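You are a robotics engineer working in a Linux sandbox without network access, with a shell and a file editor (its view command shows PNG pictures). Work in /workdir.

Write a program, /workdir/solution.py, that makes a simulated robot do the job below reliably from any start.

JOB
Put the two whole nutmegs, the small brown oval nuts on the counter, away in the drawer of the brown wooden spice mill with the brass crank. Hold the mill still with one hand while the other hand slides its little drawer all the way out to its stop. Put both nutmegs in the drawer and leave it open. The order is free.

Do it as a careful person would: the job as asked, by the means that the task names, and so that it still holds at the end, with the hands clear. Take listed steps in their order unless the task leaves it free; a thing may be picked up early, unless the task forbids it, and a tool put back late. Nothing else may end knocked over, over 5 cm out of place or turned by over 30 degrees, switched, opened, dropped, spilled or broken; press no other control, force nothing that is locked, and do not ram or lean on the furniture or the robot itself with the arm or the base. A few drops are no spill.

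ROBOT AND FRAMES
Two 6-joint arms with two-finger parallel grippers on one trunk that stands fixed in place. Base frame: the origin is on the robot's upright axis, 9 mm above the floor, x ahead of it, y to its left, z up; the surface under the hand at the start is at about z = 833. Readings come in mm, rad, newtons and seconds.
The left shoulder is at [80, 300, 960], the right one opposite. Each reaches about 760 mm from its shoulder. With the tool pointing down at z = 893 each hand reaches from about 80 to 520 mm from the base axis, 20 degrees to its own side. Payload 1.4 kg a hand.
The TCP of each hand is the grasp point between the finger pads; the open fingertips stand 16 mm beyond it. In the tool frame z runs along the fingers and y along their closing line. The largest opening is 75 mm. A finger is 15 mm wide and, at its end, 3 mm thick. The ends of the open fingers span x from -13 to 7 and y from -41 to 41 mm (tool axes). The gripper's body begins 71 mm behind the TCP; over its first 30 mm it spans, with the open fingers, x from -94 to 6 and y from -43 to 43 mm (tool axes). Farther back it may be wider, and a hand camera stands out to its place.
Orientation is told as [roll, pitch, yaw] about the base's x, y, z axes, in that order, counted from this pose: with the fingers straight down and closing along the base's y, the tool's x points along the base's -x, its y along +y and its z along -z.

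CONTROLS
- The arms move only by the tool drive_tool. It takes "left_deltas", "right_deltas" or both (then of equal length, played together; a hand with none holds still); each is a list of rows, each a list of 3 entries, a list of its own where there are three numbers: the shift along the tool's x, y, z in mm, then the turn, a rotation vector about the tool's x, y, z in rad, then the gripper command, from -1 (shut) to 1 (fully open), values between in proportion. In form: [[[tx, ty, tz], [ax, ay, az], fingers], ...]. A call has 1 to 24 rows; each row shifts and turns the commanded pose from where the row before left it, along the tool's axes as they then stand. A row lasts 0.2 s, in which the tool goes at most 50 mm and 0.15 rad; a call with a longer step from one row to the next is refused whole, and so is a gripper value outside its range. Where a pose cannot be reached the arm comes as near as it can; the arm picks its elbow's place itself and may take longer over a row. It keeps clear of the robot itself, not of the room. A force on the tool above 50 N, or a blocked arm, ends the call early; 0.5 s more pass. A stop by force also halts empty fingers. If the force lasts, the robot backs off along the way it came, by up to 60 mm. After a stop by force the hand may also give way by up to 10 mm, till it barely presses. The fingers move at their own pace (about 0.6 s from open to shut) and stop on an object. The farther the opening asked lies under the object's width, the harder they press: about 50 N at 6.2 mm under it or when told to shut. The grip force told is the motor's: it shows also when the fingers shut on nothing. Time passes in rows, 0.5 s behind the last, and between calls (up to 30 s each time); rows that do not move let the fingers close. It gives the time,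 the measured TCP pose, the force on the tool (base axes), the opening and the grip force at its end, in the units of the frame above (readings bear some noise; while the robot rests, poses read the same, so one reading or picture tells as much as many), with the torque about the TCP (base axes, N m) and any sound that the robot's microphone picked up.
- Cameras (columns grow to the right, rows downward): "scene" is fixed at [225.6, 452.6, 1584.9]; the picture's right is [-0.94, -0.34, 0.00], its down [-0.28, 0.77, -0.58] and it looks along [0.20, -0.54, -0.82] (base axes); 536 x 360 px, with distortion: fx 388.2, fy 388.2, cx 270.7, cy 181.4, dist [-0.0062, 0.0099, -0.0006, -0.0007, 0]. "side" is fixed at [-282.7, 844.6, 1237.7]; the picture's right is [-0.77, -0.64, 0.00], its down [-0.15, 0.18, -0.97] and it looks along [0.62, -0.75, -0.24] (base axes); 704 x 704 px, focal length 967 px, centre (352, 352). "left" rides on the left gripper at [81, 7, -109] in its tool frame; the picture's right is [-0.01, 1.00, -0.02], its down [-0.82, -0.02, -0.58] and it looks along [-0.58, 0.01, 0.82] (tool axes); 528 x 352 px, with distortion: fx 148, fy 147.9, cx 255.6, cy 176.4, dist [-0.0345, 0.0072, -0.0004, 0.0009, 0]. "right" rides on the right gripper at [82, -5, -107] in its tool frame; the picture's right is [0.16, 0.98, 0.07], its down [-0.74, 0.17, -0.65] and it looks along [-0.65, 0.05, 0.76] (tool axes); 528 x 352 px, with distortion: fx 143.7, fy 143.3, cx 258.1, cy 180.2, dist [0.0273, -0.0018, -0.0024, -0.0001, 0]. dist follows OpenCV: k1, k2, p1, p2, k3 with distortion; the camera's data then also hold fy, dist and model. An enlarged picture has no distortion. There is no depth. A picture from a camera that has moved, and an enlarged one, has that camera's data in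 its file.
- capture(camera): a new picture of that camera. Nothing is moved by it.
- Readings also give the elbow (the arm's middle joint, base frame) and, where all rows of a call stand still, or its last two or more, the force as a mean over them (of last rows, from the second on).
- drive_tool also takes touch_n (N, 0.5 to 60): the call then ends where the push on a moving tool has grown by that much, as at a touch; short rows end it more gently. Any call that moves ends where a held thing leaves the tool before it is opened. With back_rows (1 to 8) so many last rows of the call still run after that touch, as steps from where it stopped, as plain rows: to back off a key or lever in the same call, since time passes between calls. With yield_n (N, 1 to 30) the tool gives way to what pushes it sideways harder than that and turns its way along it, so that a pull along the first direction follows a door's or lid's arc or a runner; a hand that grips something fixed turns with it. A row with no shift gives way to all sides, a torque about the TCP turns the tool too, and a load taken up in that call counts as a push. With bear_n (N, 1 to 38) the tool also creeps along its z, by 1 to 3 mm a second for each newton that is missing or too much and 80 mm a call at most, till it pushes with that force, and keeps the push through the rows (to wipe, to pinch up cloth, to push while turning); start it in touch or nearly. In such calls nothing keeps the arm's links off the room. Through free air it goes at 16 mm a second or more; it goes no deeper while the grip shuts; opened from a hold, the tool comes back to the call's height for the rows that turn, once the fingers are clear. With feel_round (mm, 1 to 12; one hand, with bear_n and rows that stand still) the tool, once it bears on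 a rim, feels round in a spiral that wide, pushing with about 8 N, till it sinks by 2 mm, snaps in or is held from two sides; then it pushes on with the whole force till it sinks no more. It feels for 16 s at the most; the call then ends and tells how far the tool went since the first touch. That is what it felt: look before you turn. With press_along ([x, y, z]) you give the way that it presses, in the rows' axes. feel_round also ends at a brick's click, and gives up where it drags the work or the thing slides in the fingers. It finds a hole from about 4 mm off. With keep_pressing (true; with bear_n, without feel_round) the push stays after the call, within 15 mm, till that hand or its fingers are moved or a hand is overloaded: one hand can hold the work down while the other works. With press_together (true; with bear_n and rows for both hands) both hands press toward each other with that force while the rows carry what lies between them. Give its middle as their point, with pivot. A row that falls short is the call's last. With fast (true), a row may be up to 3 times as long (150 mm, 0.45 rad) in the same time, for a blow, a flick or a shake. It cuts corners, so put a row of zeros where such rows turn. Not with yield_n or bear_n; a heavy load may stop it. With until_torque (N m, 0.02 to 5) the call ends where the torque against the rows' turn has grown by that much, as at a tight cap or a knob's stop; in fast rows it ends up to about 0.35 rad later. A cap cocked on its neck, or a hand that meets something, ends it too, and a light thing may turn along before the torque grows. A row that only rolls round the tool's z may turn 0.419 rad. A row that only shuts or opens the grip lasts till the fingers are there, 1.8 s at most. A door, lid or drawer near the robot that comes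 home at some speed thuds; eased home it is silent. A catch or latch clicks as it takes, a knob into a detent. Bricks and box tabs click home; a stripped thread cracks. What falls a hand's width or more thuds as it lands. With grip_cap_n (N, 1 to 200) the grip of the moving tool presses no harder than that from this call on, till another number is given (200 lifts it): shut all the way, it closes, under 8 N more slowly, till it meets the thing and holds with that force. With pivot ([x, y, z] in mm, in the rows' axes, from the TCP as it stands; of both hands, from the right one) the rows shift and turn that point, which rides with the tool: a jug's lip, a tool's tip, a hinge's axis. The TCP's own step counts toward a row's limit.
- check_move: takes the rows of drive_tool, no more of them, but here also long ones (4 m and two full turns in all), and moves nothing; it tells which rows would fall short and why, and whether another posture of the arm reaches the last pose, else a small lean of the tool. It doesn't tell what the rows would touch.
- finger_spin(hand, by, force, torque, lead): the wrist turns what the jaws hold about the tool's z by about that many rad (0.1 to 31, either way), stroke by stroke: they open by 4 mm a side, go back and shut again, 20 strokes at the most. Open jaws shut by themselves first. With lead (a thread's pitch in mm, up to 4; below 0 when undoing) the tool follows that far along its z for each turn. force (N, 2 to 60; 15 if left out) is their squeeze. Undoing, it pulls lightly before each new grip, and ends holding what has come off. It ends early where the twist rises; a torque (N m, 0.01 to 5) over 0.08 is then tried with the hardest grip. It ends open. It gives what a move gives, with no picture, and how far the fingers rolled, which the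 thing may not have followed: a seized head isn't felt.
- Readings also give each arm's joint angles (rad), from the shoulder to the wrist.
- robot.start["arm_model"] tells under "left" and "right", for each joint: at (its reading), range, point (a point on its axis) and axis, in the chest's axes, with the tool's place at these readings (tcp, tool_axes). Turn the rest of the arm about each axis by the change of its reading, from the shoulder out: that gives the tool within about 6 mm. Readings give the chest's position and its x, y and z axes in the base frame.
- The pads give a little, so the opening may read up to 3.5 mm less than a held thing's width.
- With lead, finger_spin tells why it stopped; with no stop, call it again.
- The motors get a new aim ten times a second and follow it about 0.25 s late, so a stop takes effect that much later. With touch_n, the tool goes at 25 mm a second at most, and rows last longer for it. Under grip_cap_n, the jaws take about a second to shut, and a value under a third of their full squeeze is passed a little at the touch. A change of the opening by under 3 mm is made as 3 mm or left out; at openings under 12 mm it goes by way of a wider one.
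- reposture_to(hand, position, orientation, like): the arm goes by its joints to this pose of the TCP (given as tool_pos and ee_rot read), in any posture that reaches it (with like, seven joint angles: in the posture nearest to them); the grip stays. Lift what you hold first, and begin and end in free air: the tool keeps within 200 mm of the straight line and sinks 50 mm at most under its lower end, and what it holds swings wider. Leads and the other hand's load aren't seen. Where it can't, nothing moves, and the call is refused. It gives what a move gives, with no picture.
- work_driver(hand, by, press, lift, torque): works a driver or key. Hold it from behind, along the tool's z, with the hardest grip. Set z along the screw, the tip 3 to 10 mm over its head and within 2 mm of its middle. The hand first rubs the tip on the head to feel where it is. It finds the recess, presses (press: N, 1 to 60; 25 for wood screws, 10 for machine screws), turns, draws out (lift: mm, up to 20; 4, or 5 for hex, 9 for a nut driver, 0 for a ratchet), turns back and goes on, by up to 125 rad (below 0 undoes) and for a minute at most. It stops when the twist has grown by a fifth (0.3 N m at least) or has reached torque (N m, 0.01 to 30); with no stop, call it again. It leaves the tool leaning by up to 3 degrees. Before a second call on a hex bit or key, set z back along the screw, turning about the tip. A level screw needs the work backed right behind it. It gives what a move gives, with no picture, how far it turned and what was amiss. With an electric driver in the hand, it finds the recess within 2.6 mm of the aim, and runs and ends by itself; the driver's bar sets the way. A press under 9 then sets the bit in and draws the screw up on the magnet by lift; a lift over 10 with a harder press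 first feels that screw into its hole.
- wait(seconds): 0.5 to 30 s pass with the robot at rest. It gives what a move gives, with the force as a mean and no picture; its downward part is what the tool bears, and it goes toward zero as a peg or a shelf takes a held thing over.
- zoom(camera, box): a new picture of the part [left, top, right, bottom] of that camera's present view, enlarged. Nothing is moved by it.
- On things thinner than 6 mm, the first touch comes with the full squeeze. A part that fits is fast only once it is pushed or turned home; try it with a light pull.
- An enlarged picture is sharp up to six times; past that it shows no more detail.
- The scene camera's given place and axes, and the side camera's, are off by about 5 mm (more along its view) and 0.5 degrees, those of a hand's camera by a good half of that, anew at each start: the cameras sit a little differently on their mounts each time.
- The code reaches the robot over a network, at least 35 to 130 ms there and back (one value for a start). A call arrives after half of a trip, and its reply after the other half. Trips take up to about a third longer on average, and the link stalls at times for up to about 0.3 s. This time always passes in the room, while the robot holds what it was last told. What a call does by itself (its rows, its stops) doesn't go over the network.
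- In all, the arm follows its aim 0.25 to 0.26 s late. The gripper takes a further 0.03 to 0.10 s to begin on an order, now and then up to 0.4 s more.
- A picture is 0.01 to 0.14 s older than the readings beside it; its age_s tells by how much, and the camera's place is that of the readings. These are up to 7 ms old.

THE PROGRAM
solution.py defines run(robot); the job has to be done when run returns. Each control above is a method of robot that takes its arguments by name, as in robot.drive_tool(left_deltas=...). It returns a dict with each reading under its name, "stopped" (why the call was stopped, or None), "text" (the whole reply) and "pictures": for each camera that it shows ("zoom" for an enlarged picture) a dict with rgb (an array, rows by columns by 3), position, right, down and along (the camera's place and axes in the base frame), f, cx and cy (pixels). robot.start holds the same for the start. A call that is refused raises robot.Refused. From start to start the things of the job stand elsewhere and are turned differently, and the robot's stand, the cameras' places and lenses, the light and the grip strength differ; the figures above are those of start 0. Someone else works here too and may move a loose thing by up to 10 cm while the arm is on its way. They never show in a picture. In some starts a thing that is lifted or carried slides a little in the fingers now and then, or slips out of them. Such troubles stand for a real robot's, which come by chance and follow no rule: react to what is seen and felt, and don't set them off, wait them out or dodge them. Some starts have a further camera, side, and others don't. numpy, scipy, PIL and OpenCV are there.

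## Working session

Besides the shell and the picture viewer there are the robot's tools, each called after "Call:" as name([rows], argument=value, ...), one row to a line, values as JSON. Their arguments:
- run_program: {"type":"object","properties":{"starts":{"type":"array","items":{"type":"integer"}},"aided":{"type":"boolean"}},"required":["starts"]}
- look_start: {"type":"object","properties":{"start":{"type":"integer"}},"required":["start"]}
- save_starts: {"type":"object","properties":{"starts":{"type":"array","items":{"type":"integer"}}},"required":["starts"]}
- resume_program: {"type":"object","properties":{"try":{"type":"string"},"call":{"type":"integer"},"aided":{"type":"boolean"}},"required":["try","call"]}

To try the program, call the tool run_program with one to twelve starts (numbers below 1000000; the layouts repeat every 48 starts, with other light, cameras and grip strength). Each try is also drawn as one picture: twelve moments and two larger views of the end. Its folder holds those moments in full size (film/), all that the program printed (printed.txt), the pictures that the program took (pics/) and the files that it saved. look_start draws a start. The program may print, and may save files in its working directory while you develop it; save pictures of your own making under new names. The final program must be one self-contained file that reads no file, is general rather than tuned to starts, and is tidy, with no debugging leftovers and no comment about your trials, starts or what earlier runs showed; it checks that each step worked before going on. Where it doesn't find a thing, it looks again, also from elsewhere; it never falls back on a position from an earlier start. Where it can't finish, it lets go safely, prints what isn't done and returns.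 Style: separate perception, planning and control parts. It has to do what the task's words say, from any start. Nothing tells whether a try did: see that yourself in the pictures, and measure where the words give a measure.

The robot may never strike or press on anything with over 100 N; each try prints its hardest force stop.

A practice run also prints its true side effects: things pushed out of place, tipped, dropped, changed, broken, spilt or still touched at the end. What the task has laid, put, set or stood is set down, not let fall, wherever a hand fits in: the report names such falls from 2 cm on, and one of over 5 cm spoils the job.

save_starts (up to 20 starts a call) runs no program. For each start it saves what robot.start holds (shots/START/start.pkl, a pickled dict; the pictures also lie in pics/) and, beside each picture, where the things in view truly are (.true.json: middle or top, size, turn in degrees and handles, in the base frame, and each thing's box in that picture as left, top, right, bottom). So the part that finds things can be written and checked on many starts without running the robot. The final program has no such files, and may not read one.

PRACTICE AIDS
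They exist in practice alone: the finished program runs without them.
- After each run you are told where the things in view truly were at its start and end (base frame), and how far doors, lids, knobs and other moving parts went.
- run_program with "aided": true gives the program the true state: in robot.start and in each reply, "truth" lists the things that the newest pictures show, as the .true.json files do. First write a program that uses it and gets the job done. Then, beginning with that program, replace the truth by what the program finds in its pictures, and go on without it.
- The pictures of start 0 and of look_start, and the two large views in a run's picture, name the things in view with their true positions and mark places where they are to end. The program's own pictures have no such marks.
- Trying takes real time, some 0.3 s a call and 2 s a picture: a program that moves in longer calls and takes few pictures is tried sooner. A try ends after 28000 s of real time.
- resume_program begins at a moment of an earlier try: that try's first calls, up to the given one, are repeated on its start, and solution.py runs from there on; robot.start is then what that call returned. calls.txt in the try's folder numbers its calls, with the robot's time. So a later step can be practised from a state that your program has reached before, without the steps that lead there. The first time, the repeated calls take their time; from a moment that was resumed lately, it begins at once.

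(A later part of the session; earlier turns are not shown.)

Call:
run_program(starts=[48,64,72,54,85,81], aided=true)

```text
start 48: the program ran to its end; ended at 235 s after 155 calls; force stops 0; side effects: none; picture: runs/013_start48/film.png
truly, at the start (base frame, mm): spice mill middle [495.0, -110.0, 903.0], turned 164.0 degrees; spice mill drawer middle [501.0, -92.0, 858.0], slid to 0.0 (shut 0.0, open 64.0); nutmeg middle [544.0, 32.0, 842.0], turned -157.0 degrees; spice mill drawer top [497.0, -105.0, 849.0], turned 164.0 degrees; nutmeg middle [487.0, 114.0, 842.0], turned 153.0 degrees; bag of nuts middle [500.0, 463.0, 926.0], turned -41.0 degrees; bottle of fabric softener middle [588.0, 230.0, 948.0], turned 162.0 degrees; bottle of sesame oil middle [630.0, -258.0, 906.0], turned 63.0 degrees; spice mill crank middle [451.0, -97.0, 996.0], turned to 0.0 degrees (shut 0.0, open 360.0); wide drawer cabinet top drawer middle [560.0, 249.0, 688.0], slid to 0.0 (shut 0.0, open 479.0); open-bay cabinet drawer middle [568.0, -347.0, 688.0], slid to 0.0 (shut 0.0, open 479.0); strawberry middle [556.0, -548.0, 850.0], turned -159.0 degrees; strawberry middle [542.0, -592.0, 850.0], turned 71.0 degrees; strawberry middle [604.0, -548.0, 851.0], turned -23.0 degrees; berry dish middle [587.0, -571.0, 844.0], turned 1.0 degrees; strawberry middle [584.0, -595.0, 851.0], turned 119.0 degrees
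truly, at the end (base frame, mm): spice mill middle [495.0, -105.0, 903.0], turned 159.0 degrees; spice mill drawer middle [524.0, -27.0, 858.0], slid to 64.5 (shut 0.0, open 64.0); nutmeg middle [540.0, -34.0, 859.0], turned -150.0 degrees; spice mill drawer top [519.0, -39.0, 849.0], turned 159.0 degrees; nutmeg middle [515.0, -34.0, 858.0], turned 84.0 degrees; olive oil bottle middle [186.0, 626.0, 957.0], turned -89.0 degrees; spice mill crank middle [452.0, -88.0, 996.0], turned to -1.2 degrees (shut 0.0, open 360.0); bag of nuts middle [500.0, 463.0, 926.0], turned -41.0 degrees; salt bottle middle [320.0, 647.0, 924.0], turned -109.0 degrees; cooking spoon middle [275.0, 721.0, 989.0], turned -155.0 degrees; bottle of fabric softener middle [588.0, 230.0, 948.0], turned 162.0 degrees; slotted spoon middle [225.0, 739.0, 983.0], turned 115.0 degrees; bottle of sesame oil middle [630.0, -258.0, 906.0], turned 63.0 degrees; strawberry middle [556.0, -548.0, 850.0], turned -159.0 degrees; wood utensil crock middle [258.0, 755.0, 920.0], turned 1.0 degrees; strawberry middle [542.0, -592.0, 850.0], turned 71.0 degrees
truly, parts that move: spice mill drawer slides from 0 (shut) to 64 (open) mm: 0 at the start, 0 to 64.5 on the way, 64.5 at the end; spice mill crank turns from 0 (shut) to 360 (open) degrees: 0 at the start, -1.2 to 0 on the way, -1.2 at the end; wide drawer cabinet top drawer slides from 0 (shut) to 479 (open) mm: 0 at the start, 0 to 0 on the way, 0 at the end; open-bay cabinet drawer slides from 0 (shut) to 479 (open) mm: 0 at the start, 0 to 0 on the way, 0 at the end; blender speed dial turns from 0 (shut) to 120 (open) degrees: 0 at the start, 0 to 0 on the way, 0 at the end; rice cooker cook button slides from 0 (shut) to 1 (open) mm: -0 at the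 start, -0 to -0 on the way, -0 at the end; wide drawer cabinet middle drawer slides from 0 (shut) to 479 (open) mm: 0 at the start, 0 to 0 on the way, 0 at the end

start 64: the program ran to its end; ended at 285 s after 195 calls; force stops 0; side effects: none; picture: runs/013_start64/film.png
truly, at the start (base frame, mm): spice mill middle [626.0, -137.0, 1031.0], turned -138.0 degrees; spice mill drawer middle [612.0, -121.0, 981.0], slid to 0.0 (shut 0.0, open 72.0); nutmeg middle [696.0, 136.0, 962.0], turned -23.0 degrees; spice mill drawer top [622.0, -133.0, 970.0], turned -138.0 degrees; nutmeg middle [530.0, 64.0, 962.0], turned -76.0 degrees; can of garden peas middle [576.0, 201.0, 1009.0], turned -58.0 degrees; spice mill crank middle [588.0, -172.0, 1136.0], turned to 0.0 degrees (shut 0.0, open 360.0)
truly, at the end (base frame, mm): spice mill middle [632.0, -144.0, 1031.0], turned -128.0 degrees; spice mill drawer middle [559.0, -86.0, 981.0], slid to 72.4 (shut 0.0, open 72.0); nutmeg middle [562.0, -76.0, 980.0], turned -21.0 degrees; spice mill drawer top [571.0, -95.0, 970.0], turned -128.0 degrees; nutmeg middle [580.0, -99.0, 981.0], turned -71.0 degrees; can of garden peas middle [584.0, 221.0, 1009.0], turned -66.0 degrees; spice mill crank middle [601.0, -185.0, 1136.0], turned to 1.1 degrees (shut 0.0, open 360.0)
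truly, parts that move: spice mill drawer slides from 0 (shut) to 72 (open) mm: 0 at the start, 0 to 72.4 on the way, 72.4 at the end; spice mill crank turns from 0 (shut) to 360 (open) degrees: 0 at the start, 0 to 1.1 on the way, 1.1 at the end; open-bay cabinet drawer slides from 0 (shut) to 538 (open) mm: 0 at the start, 0 to 0 on the way, 0 at the end; rice cooker cook button slides from 0 (shut) to 2 (open) mm: -0 at the start, -0 to -0 on the way, -0 at the end; blender speed dial turns from 0 (shut) to 120 (open) degrees: 0 at the start, 0 to 0 on the way, 0 at the end; wide drawer cabinet top drawer slides from 0 (shut) to 538 (open) mm: 0 at the start, 0 to 0 on the way, 0 at the end
Setback: the left hand stays 16 mm short of its aim.

start 72: the program ran to its end; ended at 327 s after 229 calls; force stops 0; side effects: none; picture: runs/013_start72/film.png
truly, at the start (base frame, mm): spice mill middle [630.0, -275.0, 1037.0], turned -90.0 degrees; spice mill drawer middle [609.0, -275.0, 985.0], slid to 0.0 (shut 0.0, open 74.0); nutmeg middle [655.0, 264.0, 967.0], turned -31.0 degrees; spice mill drawer top [624.0, -275.0, 975.0], turned -90.0 degrees; nutmeg middle [503.0, -16.0, 967.0], turned 168.0 degrees; spice mill crank middle [630.0, -328.0, 1143.0], turned to 0.0 degrees (shut 0.0, open 360.0); wide drawer cabinet top drawer middle [738.0, 355.0, 791.0], slid to 0.0 (shut 0.0, open 546.0)
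truly, at the end (base frame, mm): spice mill middle [642.0, -277.0, 1037.0], turned -88.0 degrees; spice mill drawer middle [547.0, -280.0, 985.0], slid to 73.6 (shut 0.0, open 74.0); nutmeg middle [543.0, -302.0, 985.0], turned -70.0 degrees; spice mill drawer top [562.0, -280.0, 975.0], turned -88.0 degrees; nutmeg middle [550.0, -276.0, 985.0], turned 143.0 degrees
truly, parts that move: spice mill drawer slides from 0 (shut) to 74 (open) mm: 0 at the start, 0 to 73.6 on the way, 73.6 at the end; spice mill crank turns from 0 (shut) to 360 (open) degrees: 0 at the start, 0 to 6 on the way, 6 at the end; wide drawer cabinet top drawer slides from 0 (shut) to 546 (open) mm: 0 at the start, 0 to 0 on the way, 0 at the end; open-bay cabinet drawer slides from 0 (shut) to 546 (open) mm: 0 at the start, 0 to 0 on the way, 0 at the end; blender speed dial turns from 0 (shut) to 120 (open) degrees: 0 at the start, 0 to 0 on the way, 0 at the end; rice cooker cook button slides from 0 (shut) to 2 (open) mm: -0 at the start, -0 to -0 on the way, -0 at the end; wide drawer cabinet middle drawer slides from 0 (shut) to 546 (open) mm: 0 at the start, 0 to 0 on the way, 0 at the end

start 54: the program ran to its end; ended at 423 s after 281 calls; force stops 0; side effects: none; picture: runs/013_start54/film.png
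truly, at the start (base frame, mm): spice mill middle [460.0, 305.0, 1052.0], turned 135.0 degrees; spice mill drawer middle [476.0, 320.0, 1000.0], slid to 0.0 (shut 0.0, open 75.0); nutmeg middle [551.0, 463.0, 981.0], turned 62.0 degrees; nutmeg middle [488.0, 566.0, 981.0], turned 148.0 degrees; spice mill crank middle [425.0, 344.0, 1160.0], turned to -3.0 degrees (shut 0.0, open 360.0); wide drawer cabinet top drawer middle [352.0, 733.0, 802.0], slid to 0.0 (shut 0.0, open 555.0); bag of nuts middle [129.0, 862.0, 1078.0], turned 3.0 degrees
truly, at the end (base frame, mm): spice mill middle [478.0, 326.0, 1052.0], turned 123.0 degrees; spice mill drawer middle [559.0, 379.0, 1000.0], slid to 74.6 (shut 0.0, open 75.0); nutmeg middle [565.0, 349.0, 999.0], turned -150.0 degrees; spice mill drawer top [546.0, 370.0, 989.0], turned 123.0 degrees; nutmeg middle [540.0, 385.0, 1000.0], turned -123.0 degrees; spice mill crank middle [453.0, 373.0, 1160.0], turned to -5.1 degrees (shut 0.0, open 360.0)
truly, parts that move: spice mill drawer slides from 0 (shut) to 75 (open) mm: 0 at the start, 0 to 74.7 on the way, 74.6 at the end; spice mill crank turns from 0 (shut) to 360 (open) degrees: -3 at the start, -5.1 to -3 on the way, -5.1 at the end; wide drawer cabinet top drawer slides from 0 (shut) to 555 (open) mm: 0 at the start, 0 to 0 on the way, 0 at the end; open-bay cabinet drawer slides from 0 (shut) to 555 (open) mm: 0 at the start, 0 to 0 on the way, 0 at the end; rice cooker cook button slides from 0 (shut) to 2 (open) mm: -0 at the start, -0 to -0 on the way, -0 at the end

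start 85: the program ran to its end; ended at 156 s after 87 calls; force stops 0; side effects: none; picture: runs/013_start85/film.png
truly, at the start (base frame, mm): spice mill middle [245.0, -686.0, 1050.0], turned -61.0 degrees; spice mill drawer middle [226.0, -697.0, 998.0], slid to 0.0 (shut 0.0, open 74.0); nutmeg middle [475.0, -587.0, 980.0], turned 149.0 degrees; nutmeg middle [562.0, -472.0, 980.0], turned 13.0 degrees; spice mill crank middle [270.0, -732.0, 1157.0], turned to 0.0 degrees (shut 0.0, open 360.0); olive oil bottle middle [633.0, 290.0, 1111.0], turned -129.0 degrees; bottle of iced tea middle [410.0, -414.0, 1093.0], turned 9.0 degrees; open-bay cabinet drawer middle [263.0, -847.0, 804.0], slid to 0.0 (shut 0.0, open 548.0)
truly, at the end (base frame, mm): spice mill middle [245.0, -686.0, 1050.0], turned -61.0 degrees; spice mill drawer middle [226.0, -697.0, 998.0], slid to 0.0 (shut 0.0, open 74.0); nutmeg middle [475.0, -587.0, 980.0], turned 149.0 degrees; nutmeg middle [562.0, -472.0, 980.0], turned 13.0 degrees; bottle of iced tea middle [410.0, -414.0, 1093.0], turned 9.0 degrees; olive oil bottle middle [633.0, 290.0, 1111.0], turned -129.0 degrees
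truly, parts that move: spice mill drawer slides from 0 (shut) to 74 (open) mm: 0 at the start, 0 to 0 on the way, 0 at the end; spice mill crank turns from 0 (shut) to 360 (open) degrees: 0 at the start, 0 to 0 on the way, 0 at the end; open-bay cabinet drawer slides from 0 (shut) to 548 (open) mm: 0 at the start, 0 to 0 on the way, 0 at the end; rice cooker cook button slides from 0 (shut) to 2 (open) mm: -0 at the start, -0 to -0 on the way, -0 at the end; wide drawer cabinet top drawer slides from 0 (shut) to 548 (open) mm: 0 at the start, 0 to 0 on the way, 0 at the end
Setback: no way was found to hold the mill with one hand and pull its drawer with the other.
Setback: no way was found to hold the mill with one hand and pull its drawer with the other.
Setback: no way was found to hold the mill with one hand and pull its drawer with the other.
Not done: the drawer is not fully open.
Not done: 2 of the nutmegs not in the drawer.

start 81: the program ran to its end; ended at 190 s after 118 calls; force stops 0; side effects: none; picture: runs/013_start81/film.png
truly, at the start (base frame, mm): spice mill middle [514.0, -78.0, 1064.0], turned 179.0 degrees; spice mill drawer middle [514.0, -56.0, 1011.0], slid to 0.0 (shut 0.0, open 75.0); nutmeg middle [674.0, 66.0, 992.0], turned 79.0 degrees; spice mill drawer top [514.0, -71.0, 1001.0], turned 179.0 degrees; nutmeg middle [590.0, 225.0, 992.0], turned 98.0 degrees; bag of nuts middle [571.0, 670.0, 1090.0], turned -36.0 degrees; spice mill crank middle [461.0, -77.0, 1172.0], turned to 0.0 degrees (shut 0.0, open 360.0); salt bottle middle [344.0, 865.0, 1088.0], turned -104.0 degrees; open-bay cabinet drawer middle [733.0, -258.0, 814.0], slid to 0.0 (shut 0.0, open 556.0)
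truly, at the end (base frame, mm): spice mill middle [514.0, -78.0, 1064.0], turned 179.0 degrees; spice mill drawer middle [514.0, -56.0, 1011.0], slid to 0.0 (shut 0.0, open 75.0); nutmeg middle [674.0, 66.0, 992.0], turned 79.0 degrees; nutmeg middle [590.0, 225.0, 992.0], turned 98.0 degrees; spice mill crank middle [461.0, -77.0, 1172.0], turned to 0.0 degrees (shut 0.0, open 360.0)
truly, parts that move: spice mill drawer slides from 0 (shut) to 75 (open) mm: 0 at the start, 0 to 0 on the way, 0 at the end; spice mill crank turns from 0 (shut) to 360 (open) degrees: 0 at the start, 0 to 0 on the way, 0 at the end; open-bay cabinet drawer slides from 0 (shut) to 556 (open) mm: 0 at the start, 0 to 0 on the way, 0 at the end
Setback: no way was found to hold the mill with one hand and pull its drawer with the other.
Setback: no way was found to hold the mill with one hand and pull its drawer with the other.
Setback: no way was found to hold the mill with one hand and pull its drawer with the other.
Not done: the drawer is not fully open.
Not done: 2 of the nutmegs not in the drawer.
```

```bash
cd /workdir && ls && cat mk.sh && wc parts/*
```

```text
__pycache__
dev
mk.sh
old
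parts
pics
runs
shots
solution.py
start0
#!/bin/sh
cd /workdir; cat parts/p*.py > solution.py; [ "$1" = final ] || cat parts/x_dbg.py >> solution.py; python -m py_compile solution.py
    22     30    947 parts/e1.py
    52    104   2429 parts/e2.py
    75    186   4395 parts/e3.py
    60    146   3938 parts/e4.py
    26     83   1177 parts/e5.py
    23     68   1269 parts/e6.py
   118    442   3617 parts/p0_head.py
    79    539   4229 parts/p1_kin.py
   165   1030   7681 parts/p2_shapes.py
   254   1728  14451 parts/p3_view.py
   279   1434  12743 parts/p4_world.py
   165   1239  10035 parts/p5_room.py
   166   1121   8566 parts/p6_path.py
   348   2311  20400 parts/p7_plan.py
   145    849   7917 parts/p8_rig.py
   143    824   7543 parts/p9a_look.py
   317   1303  13998 parts/p9b_job.py
    57    156   2795 parts/x_ctl0.py
    77    342   4844 parts/x_dbg.py
  2571  13935 132974 total
```

```bash
cd /workdir && cat parts/p0_head.py parts/p1_kin.py parts/p2_shapes.py
```

```text
"""Put two nutmegs into the drawer of a spice mill, with one hand holding the mill."""
import copy
from dataclasses import dataclass, replace

import cv2
import numpy as np
from scipy import ndimage
from scipy.spatial.distance import cdist
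from scipy.spatial.transform import Rotation

HANDS = ("left", "right")
UP = np.array([0.0, 0.0, 1.0])


class Failure(Exception):
    """A step could not be done."""


# ----------------------------------------------------------------------------------------------
# Geometry
# ----------------------------------------------------------------------------------------------

def other(hand):
    return "right" if hand == "left" else "left"


def norm(v):
    return np.linalg.norm(v, axis=-1)


def unit(v):
    v = np.asarray(v, float)
    return v / np.maximum(norm(v), 1e-9)[..., None]


def wrap(angle):
    return (angle + np.pi) % (2 * np.pi) - np.pi


def ramp(value, low, high):
    """0 at low, 1 at high, straight between them."""
    return np.clip((value - low) / (high - low), 0.0, 1.0)


def grid(*axes):
    """All combinations of the values, one flat array for each axis."""
    return [values.ravel() for values in np.meshgrid(*axes, indexing="ij")]


def bearing(v):
    """The angle of vectors from the x axis, seen from above."""
    return np.arctan2(v[..., 1], v[..., 0])


def heading(angle):
    """Level unit vectors at these angles from the x axis."""
    return np.stack([np.cos(angle), np.sin(angle), np.zeros_like(angle, dtype=float)], -1)


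def turn(vector):
    """Rotation matrices of rotation vectors."""
    vector = np.array(vector, float)
    return Rotation.from_rotvec(vector.reshape(-1, 3)).as_matrix().reshape(vector.shape[:-1] + (3, 3))


def turn_vector(matrix):
    return Rotation.from_matrix(matrix).as_rotvec()


def frame(rotation=np.eye(3), position=np.zeros(3)):
    """Homogeneous 4 x 4 poses; both arguments may be stacks."""
    rotation, position = np.asarray(rotation, float), np.asarray(position, float)
    pose = np.zeros(np.broadcast_shapes(rotation.shape[:-2], position.shape[:-1]) + (4, 4))
    pose[..., :3, :3], pose[..., :3, 3], pose[..., 3, 3] = rotation, position, 1.0
    return pose


def nudge(step):
    """The pose of a shift followed by a rotation vector, six numbers in all."""
    return frame(turn(step[3:6]), step[:3])


def inverse(pose):
    back = np.swapaxes(pose[..., :3, :3], -1, -2)
    return frame(back, -np.einsum("...ij,...j->...i", back, pose[..., :3, 3]))


def apply(pose, points):
    """Points given in a pose's own axes, told in the outer frame."""
    points = np.asarray(points, float)
    if points.ndim == 1:
        return pose[..., :3, :3] @ points + pose[..., :3, 3]
    return points @ np.swapaxes(pose[..., :3, :3], -1, -2) + pose[..., None, :3, 3]


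def shifted(pose, shift):
    return frame(pose[..., :3, :3], pose[..., :3, 3] + shift)


def tool_frame(position, along, closing):
    """Tool poses with the fingers along one direction that close, as nearly as can be, along another."""
    z = unit(along)
    x = unit(np.cross(closing, z))
    x, z = np.broadcast_arrays(x, z)
    return frame(np.stack([x, np.cross(z, x), z], -1), position)


def between(a, b, shares):
    """Poses on the straight way from a to b."""
    shares = np.asarray(shares, float)[..., None]
    twist = turn_vector(a[:3, :3].T @ b[:3, :3])
    return frame(a[:3, :3] @ turn(shares * twist), a[:3, 3] + shares * (b[:3, 3] - a[:3, 3]))


def gap(a, b):
    """Distance (mm) and angle (rad) between two poses."""
    return norm(a[:3, 3] - b[:3, 3]), norm(turn_vector(a[:3, :3].T @ b[:3, :3]))


class Arm:
    """Closed-form kinematics of one arm, with its lengths and ranges taken from the robot's model.

    Angles: swing about the upright, shoulder, elbow, wrist pitch, wrist yaw and roll. All are zero
    with the arm stretched straight up.
    """

    JOINTS = [0, 1, 3, 4, 5, 6]

    def __init__(self, model, chest):
        point = np.array(model["point"])[self.JOINTS] + chest
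        axis = unit(np.array(model["axis"])[self.JOINTS])
        tool = frame(np.array(model["tool_axes"]).T, np.array(model["tcp"]) + chest)
        side = axis[1]
        ahead = np.cross(side, UP)
        centre = point[5] + axis[5] * ((point[4] - point[5]) @ axis[5])
        links = np.array([point[2] - point[1], point[3] - point[2], centre - point[3]])
        self.base = np.array([point[0][0], point[0][1], point[1][2]])
        self.offset = (point[1] - point[0]) @ ahead
        self.lengths = norm(links)
        self.centre = apply(inverse(tool), centre)
        pitches = np.arctan2(links @ ahead, links[:, 2])
        across = np.cross(side, unit(links[2]))
        self.sign = np.sign([axis[0][2], 1, 1, 1, axis[4] @ across, axis[5] @ tool[:3, 2]])
        now = np.array([np.arctan2(ahead[1], ahead[0]), pitches[0], wrap(pitches[1] - pitches[0]),
                        wrap(pitches[2] - pitches[1]), -np.arcsin(tool[:3, 2] @ side),
                        np.arctan2(-tool[:3, 1] @ across, tool[:3, 0] @ across)])
        self.zero = now - self.sign * np.array(model["at"])[self.JOINTS]
        ends = self.zero + self.sign * np.array(model["range"])[self.JOINTS].T
        self.low, self.high = ends.min(0), ends.max(0)
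        self.low[2] = max(self.low[2], 0.0)

    def chain(self, q):
        """Shoulder, elbow and wrist points, the wrist link's pose and the tool's pose."""
        q = np.asarray(q, float)
        ahead = heading(q[..., 0])
        pitch = np.cumsum(q[..., 1:4], -1)
        points = [self.base + self.offset * ahead]
        for k in range(3):
            link = np.sin(pitch[..., k, None]) * ahead + np.cos(pitch[..., k, None]) * UP
            points.append(points[-1] + self.lengths[k] * link)
        side = heading(q[..., 0] + np.pi / 2)
        across = np.cross(side, link)
        yaw, roll = q[..., 4, None], q[..., 5, None]
        z = np.cos(yaw) * link - np.sin(yaw) * side
        beside = np.cos(yaw) * side + np.sin(yaw) * link
        x = np.cos(roll) * across + np.sin(roll) * beside
        y = np.cos(roll) * beside - np.sin(roll) * across
        axes = np.stack([x, y, z], -1)
        wrist = frame(np.stack([across, side, link], -1), points[3])
        return np.stack(points[:3], -2), wrist, frame(axes, points[3] - axes @ self.centre)

    def pose(self, q):
        return self.chain(q)[2]

    def solve(self, pose):
        """Joint angles of tool poses; the elbow is stretched for those out of reach."""
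        centre = apply(pose, self.centre) - self.base
        swing = np.arctan2(centre[..., 1], centre[..., 0])
        ahead, side = heading(swing), heading(swing + np.pi / 2)
        x, y, z = (pose[..., :3, k] for k in range(3))
        yaw = -np.arcsin(np.clip(np.sum(z * side, -1), -1, 1))
        pitch = np.arctan2(np.sum(z * ahead, -1), z[..., 2])
        upper, fore, last = self.lengths
        out = norm(centre[..., :2]) - self.offset - last * np.sin(pitch)
        rise = centre[..., 2] - last * np.cos(pitch)
        bend = (out ** 2 + rise ** 2 - upper ** 2 - fore ** 2) / (2 * upper * fore)
        elbow = np.arccos(np.clip(bend, -1, 1))
        shoulder = np.arctan2(out, rise) - np.arctan2(fore * np.sin(elbow), upper + fore * np.cos(elbow))
        across = np.cos(pitch)[..., None] * ahead - np.sin(pitch)[..., None] * UP
        roll = np.arctan2(-np.sum(y * across, -1), np.sum(x * across, -1))
        return np.stack([swing, shoulder, elbow, wrap(pitch - shoulder - elbow), yaw, roll], -1)

    def slack(self, q):
        """How far (rad) joint angles stay from their limits, a stretched elbow and a wrist right over the base."""
        out = self.offset + np.sin(np.cumsum(q[..., 1:4], -1)) @ self.lengths
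        return np.min([np.minimum(q - self.low, self.high - q).min(-1), 0.4 * (q[..., 2] - 0.25), (out - 50) / 300], 0)


# ----------------------------------------------------------------------------------------------
# Shapes of the mill and of the robot
# ----------------------------------------------------------------------------------------------

@dataclass
class Block:
    """A box with rounded edges."""
    low: tuple
    high: tuple
    edge: float = 1.0

    def corners(self):
        ends = np.array([np.add(self.low, self.edge), np.subtract(self.high, self.edge)])
        return np.array([[x, y, z] for x in ends[:, 0] for y in ends[:, 1] for z in ends[:, 2]])

    def distance(self, points):
        beyond = np.maximum(np.subtract(self.low, points), np.subtract(points, self.high)) + self.edge
        return norm(np.maximum(beyond, 0)) + np.minimum(beyond.max(-1), 0) - self.edge


@dataclass
class Cone:
    """A cut cone with rounded edges that runs from its foot along one of the axes."""
    foot: tuple
    axis: int
    length: float
    radii: tuple
    edge: float = 1.0

    def corners(self):
        ring = np.roll(heading(np.arange(32) * np.pi / 16), self.axis + 1, -1)
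        ends = (self.edge, self.length - self.edge)
        return np.concatenate([self.foot + np.eye(3)[self.axis] * end + (radius - self.edge) * ring
                               for end, radius in zip(ends, self.radii)])

    def distance(self, points):
        local = np.roll(np.subtract(points, self.foot), -self.axis - 1, -1)
        slope = (self.radii[1] - self.radii[0]) / self.length
        radius = self.radii[0] + slope * np.clip(local[..., 2], 0, self.length)
        beyond = np.stack([(norm(local[..., :2]) - radius) / np.hypot(1, slope),
                           np.maximum(-local[..., 2], local[..., 2] - self.length)], -1)
        return norm(np.maximum(beyond, 0)) + np.minimum(beyond.max(-1), 0)


# The mill at its nominal size, in its own axes: x out along the drawer, z up from its foot.
MILL = {
    "plinth": Block((-60, -60, 0), (60, 60, 9), 3.1),
    "case": Block((-50.7, -50.7, 6), (50.7, 50.7, 82)),
    "lid": Block((-55.4, -55.4, 79), (55.4, 55.4, 88), 3.5),
    "hopper": Cone((0, 0, 88), 2, 37.8, (22.3, 42.3), 0.7),
    "post": Block((-45.4, -2.7, 120), (-40.4, 2.7, 141.3)),
    "bar": Block((-45.4, -2.7, 136.7), (0, 2.7, 141.3)),
    "hub": Cone((0, 0, 144), 2, 12.3, (11, 11), 1.5),
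    "crank": Block((-6, 0, 149.4), (6, 65, 155.6), 1.5),
    "handle": Cone((0, 65, 155.6), 2, 34.4, (10.9, 12.8), 2.0),
    "front": Block((49, -41, 10), (55.4, 41, 50.2), 1.5),
    "tray": Block((-32, -37, 11), (50, 37, 46)),
    "stem": Cone((54, 0, 30.3), 0, 15, (4.7, 4.7), 0.5),
    "knob": Cone((68, 0, 30.3), 0, 9.7, (10, 10), 3.0),
}
HOLLOWS = {"hopper": Cone((0, 0, 100), 2, 76, (27, 67)), "tray": Block((-30, -34, 15), (46, 34, 120))}
TRAVEL = 64.3
HOPPER_SLOPE = np.radians(28)
KNOB = np.array([73.0, 0.0, 30.3])
DRAWER_FLOOR = 16.0
NUTMEG = 9.3
NOMINAL_COUNTER = 843.0
COUNTER_HEIGHTS = (840.0, 885.0, 930.0, 975.0)
DRAWER = ("front", "stem", "knob", "tray")
CRANK = ("crank", "handle")
WOOD = ("plinth", "case", "lid", "handle", "front", "tray")


@dataclass(frozen=True)
class Mill:
    """The mill's pose, its size against the nominal one, how far (nominal mm) its drawer is out, and its crank's angle."""
    pose: np.ndarray
    scale: float
    slide: float = 0.0
    crank: float = 0.0

    def world(self, points):
        return apply(self.pose, self.scale * np.asarray(points, float))

    def local(self, points):
        return (points - self.pose[:3, 3]) @ self.pose[:3, :3] / self.scale

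    def seat(self, name):
        """The pose of a part in the mill's own axes."""
        if name in CRANK:
            return frame(turn(self.crank * UP))
        return frame(position=[self.slide if name in DRAWER else 0.0, 0.0, 0.0])

    def distance(self, points, skip=()):
        """Distance (mm) of points from the mill; hopper and drawer are hollow."""
        local = self.local(points)
        nearest = Block((-70, -65, 0), (78 + self.slide, 78, 190), 0.0).distance(local)
        close = nearest < 70
        found = np.full(close.sum(), np.inf)
        for name, part in MILL.items():
            if name not in skip:
                within = apply(inverse(self.seat(name)), local[close])
                solid = part.distance(within)
                if name in HOLLOWS:
                    solid = np.maximum(solid, -HOLLOWS[name].distance(within))
                found = np.minimum(found, solid)
        nearest[close] = found
        return nearest * self.scale

    def bulk(self):
        """Centres, in the axes of its pose, and radii of balls that stand for the mill."""
        spheres = self.scale * np.array(balls([-42, 0, 42], [-42, 0, 42], [18, 66], 24.0) + balls(0, 0, 118, 46.0)
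                                        + balls(0, 65, 172, 20.0) + balls(40 + self.slide, [-24, 24], 30, 22.0)
                                        + balls(68 + self.slide, 0, 30, 12.0))
        return spheres[:, :3], spheres[:, 3]


def balls(xs, ys, zs, radius):
    return [(x, y, z, radius) for x in np.atleast_1d(xs) for y in np.atleast_1d(ys) for z in np.atleast_1d(zs)]


# Balls (x, y, z, radius) that fill a finger (y from its pad), the rest of the hand, and the wrist link.
FINGER = np.array(balls([-4, 4], 2, 14, 2.0) + balls([-11, -4, 4], 2.5, 6, 2.5) + balls([-19, -8, 3], 3, -3, 3.0)
                  + balls([-28, -13, 2], 4.5, -13, 4.5) + balls([-38, -19, 0], 7.5, -24, 6.0)
                  + balls([-55, -37, -19, -2], 10.5, -37, 8.0) + balls([-84, -64, -44, -24, -4], 13.5, -54, 11.0))
PALM = np.array(balls([-83, -57, -31, -5], [-32, -11, 11, 32], -75, 13.0) + balls(-82, 0, -96, 16.0)
                + balls(-44, 0, [-105, -135, -165], 31.0) + balls([0, 20, 40, 60], 0, -122, 9.0))
WRIST = np.array(balls([-45, -62], 0, 0, 35.0) + balls(-42, 0, -35, 32.0) + balls(0, [-20, 20], [-74, -48], 34.0))
FULL_OPENING = 75.0
DRAWN_IN = np.array([0.0, -0.45, 1.72, 1.62, 0.0, 0.0])
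# The outline of a finger's pad, and where a nutmeg sits between the pads.
PAD = [(-94.0, 0, -60), (-20, 0, 0), (-6, 0, 16), (6, 0, 16), (6, 0, -60)]
IN_HAND = np.array([-1.0, 0.0, 7.5])
# The inner and the outer edge of a finger as its camera sees them.
FINGER_LINES = ([(-2, -0.5, 15), (-14, 0.1, 7), (-32, 1.6, -10), (-50, 3.6, -25)],
                [(6, 3.0, 13), (6, 5.0, 2), (6, 6.7, -9), (6, 13.4, -26), (6, 20.8, -43)])


class Body:
    """The shape of one arm with its hand and camera, as balls."""

    def __init__(self, arm, camera):
        self.arm = arm
        self.camera = camera
        self.palm = np.vstack([PALM, [*apply(camera, [0, 0, -12]), 18.0]])

    def hand(self, width):
        """Centres, in the tool's axes, and radii of the hand's balls; the fingers come first."""
        finger = FINGER + [0, width / 2, 0, 0]
        both = np.vstack([finger, finger * [1, -1, 1, 1], self.palm])
        return both[:, :3], both[:, 3]

    def balls(self, q, width):
        """Centres, in the base frame, and radii of all balls at these joint angles."""
        joints, wrist, tool = self.arm.chain(q)
        shoulder, elbow, end = (joints[..., k, None, :] for k in range(3))
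        side = heading(np.asarray(q)[..., 0, None] + np.pi / 2)
        knuckle = elbow + 58 * np.cross(unit(end - elbow), side) + 14 * unit(end - elbow)
        shares = np.linspace(0, 1, 7)[:-1, None]
        centres, radii = self.hand(width)
        return (np.concatenate([apply(tool, centres), apply(wrist, WRIST[:, :3]), knuckle + shares * (end - knuckle),
                                elbow + shares * (shoulder - elbow)], -2),
                np.concatenate([radii, WRIST[:, 3], [52, 44, 38, 36, 36, 36], [52, 42, 40, 40, 40, 40]]))
```

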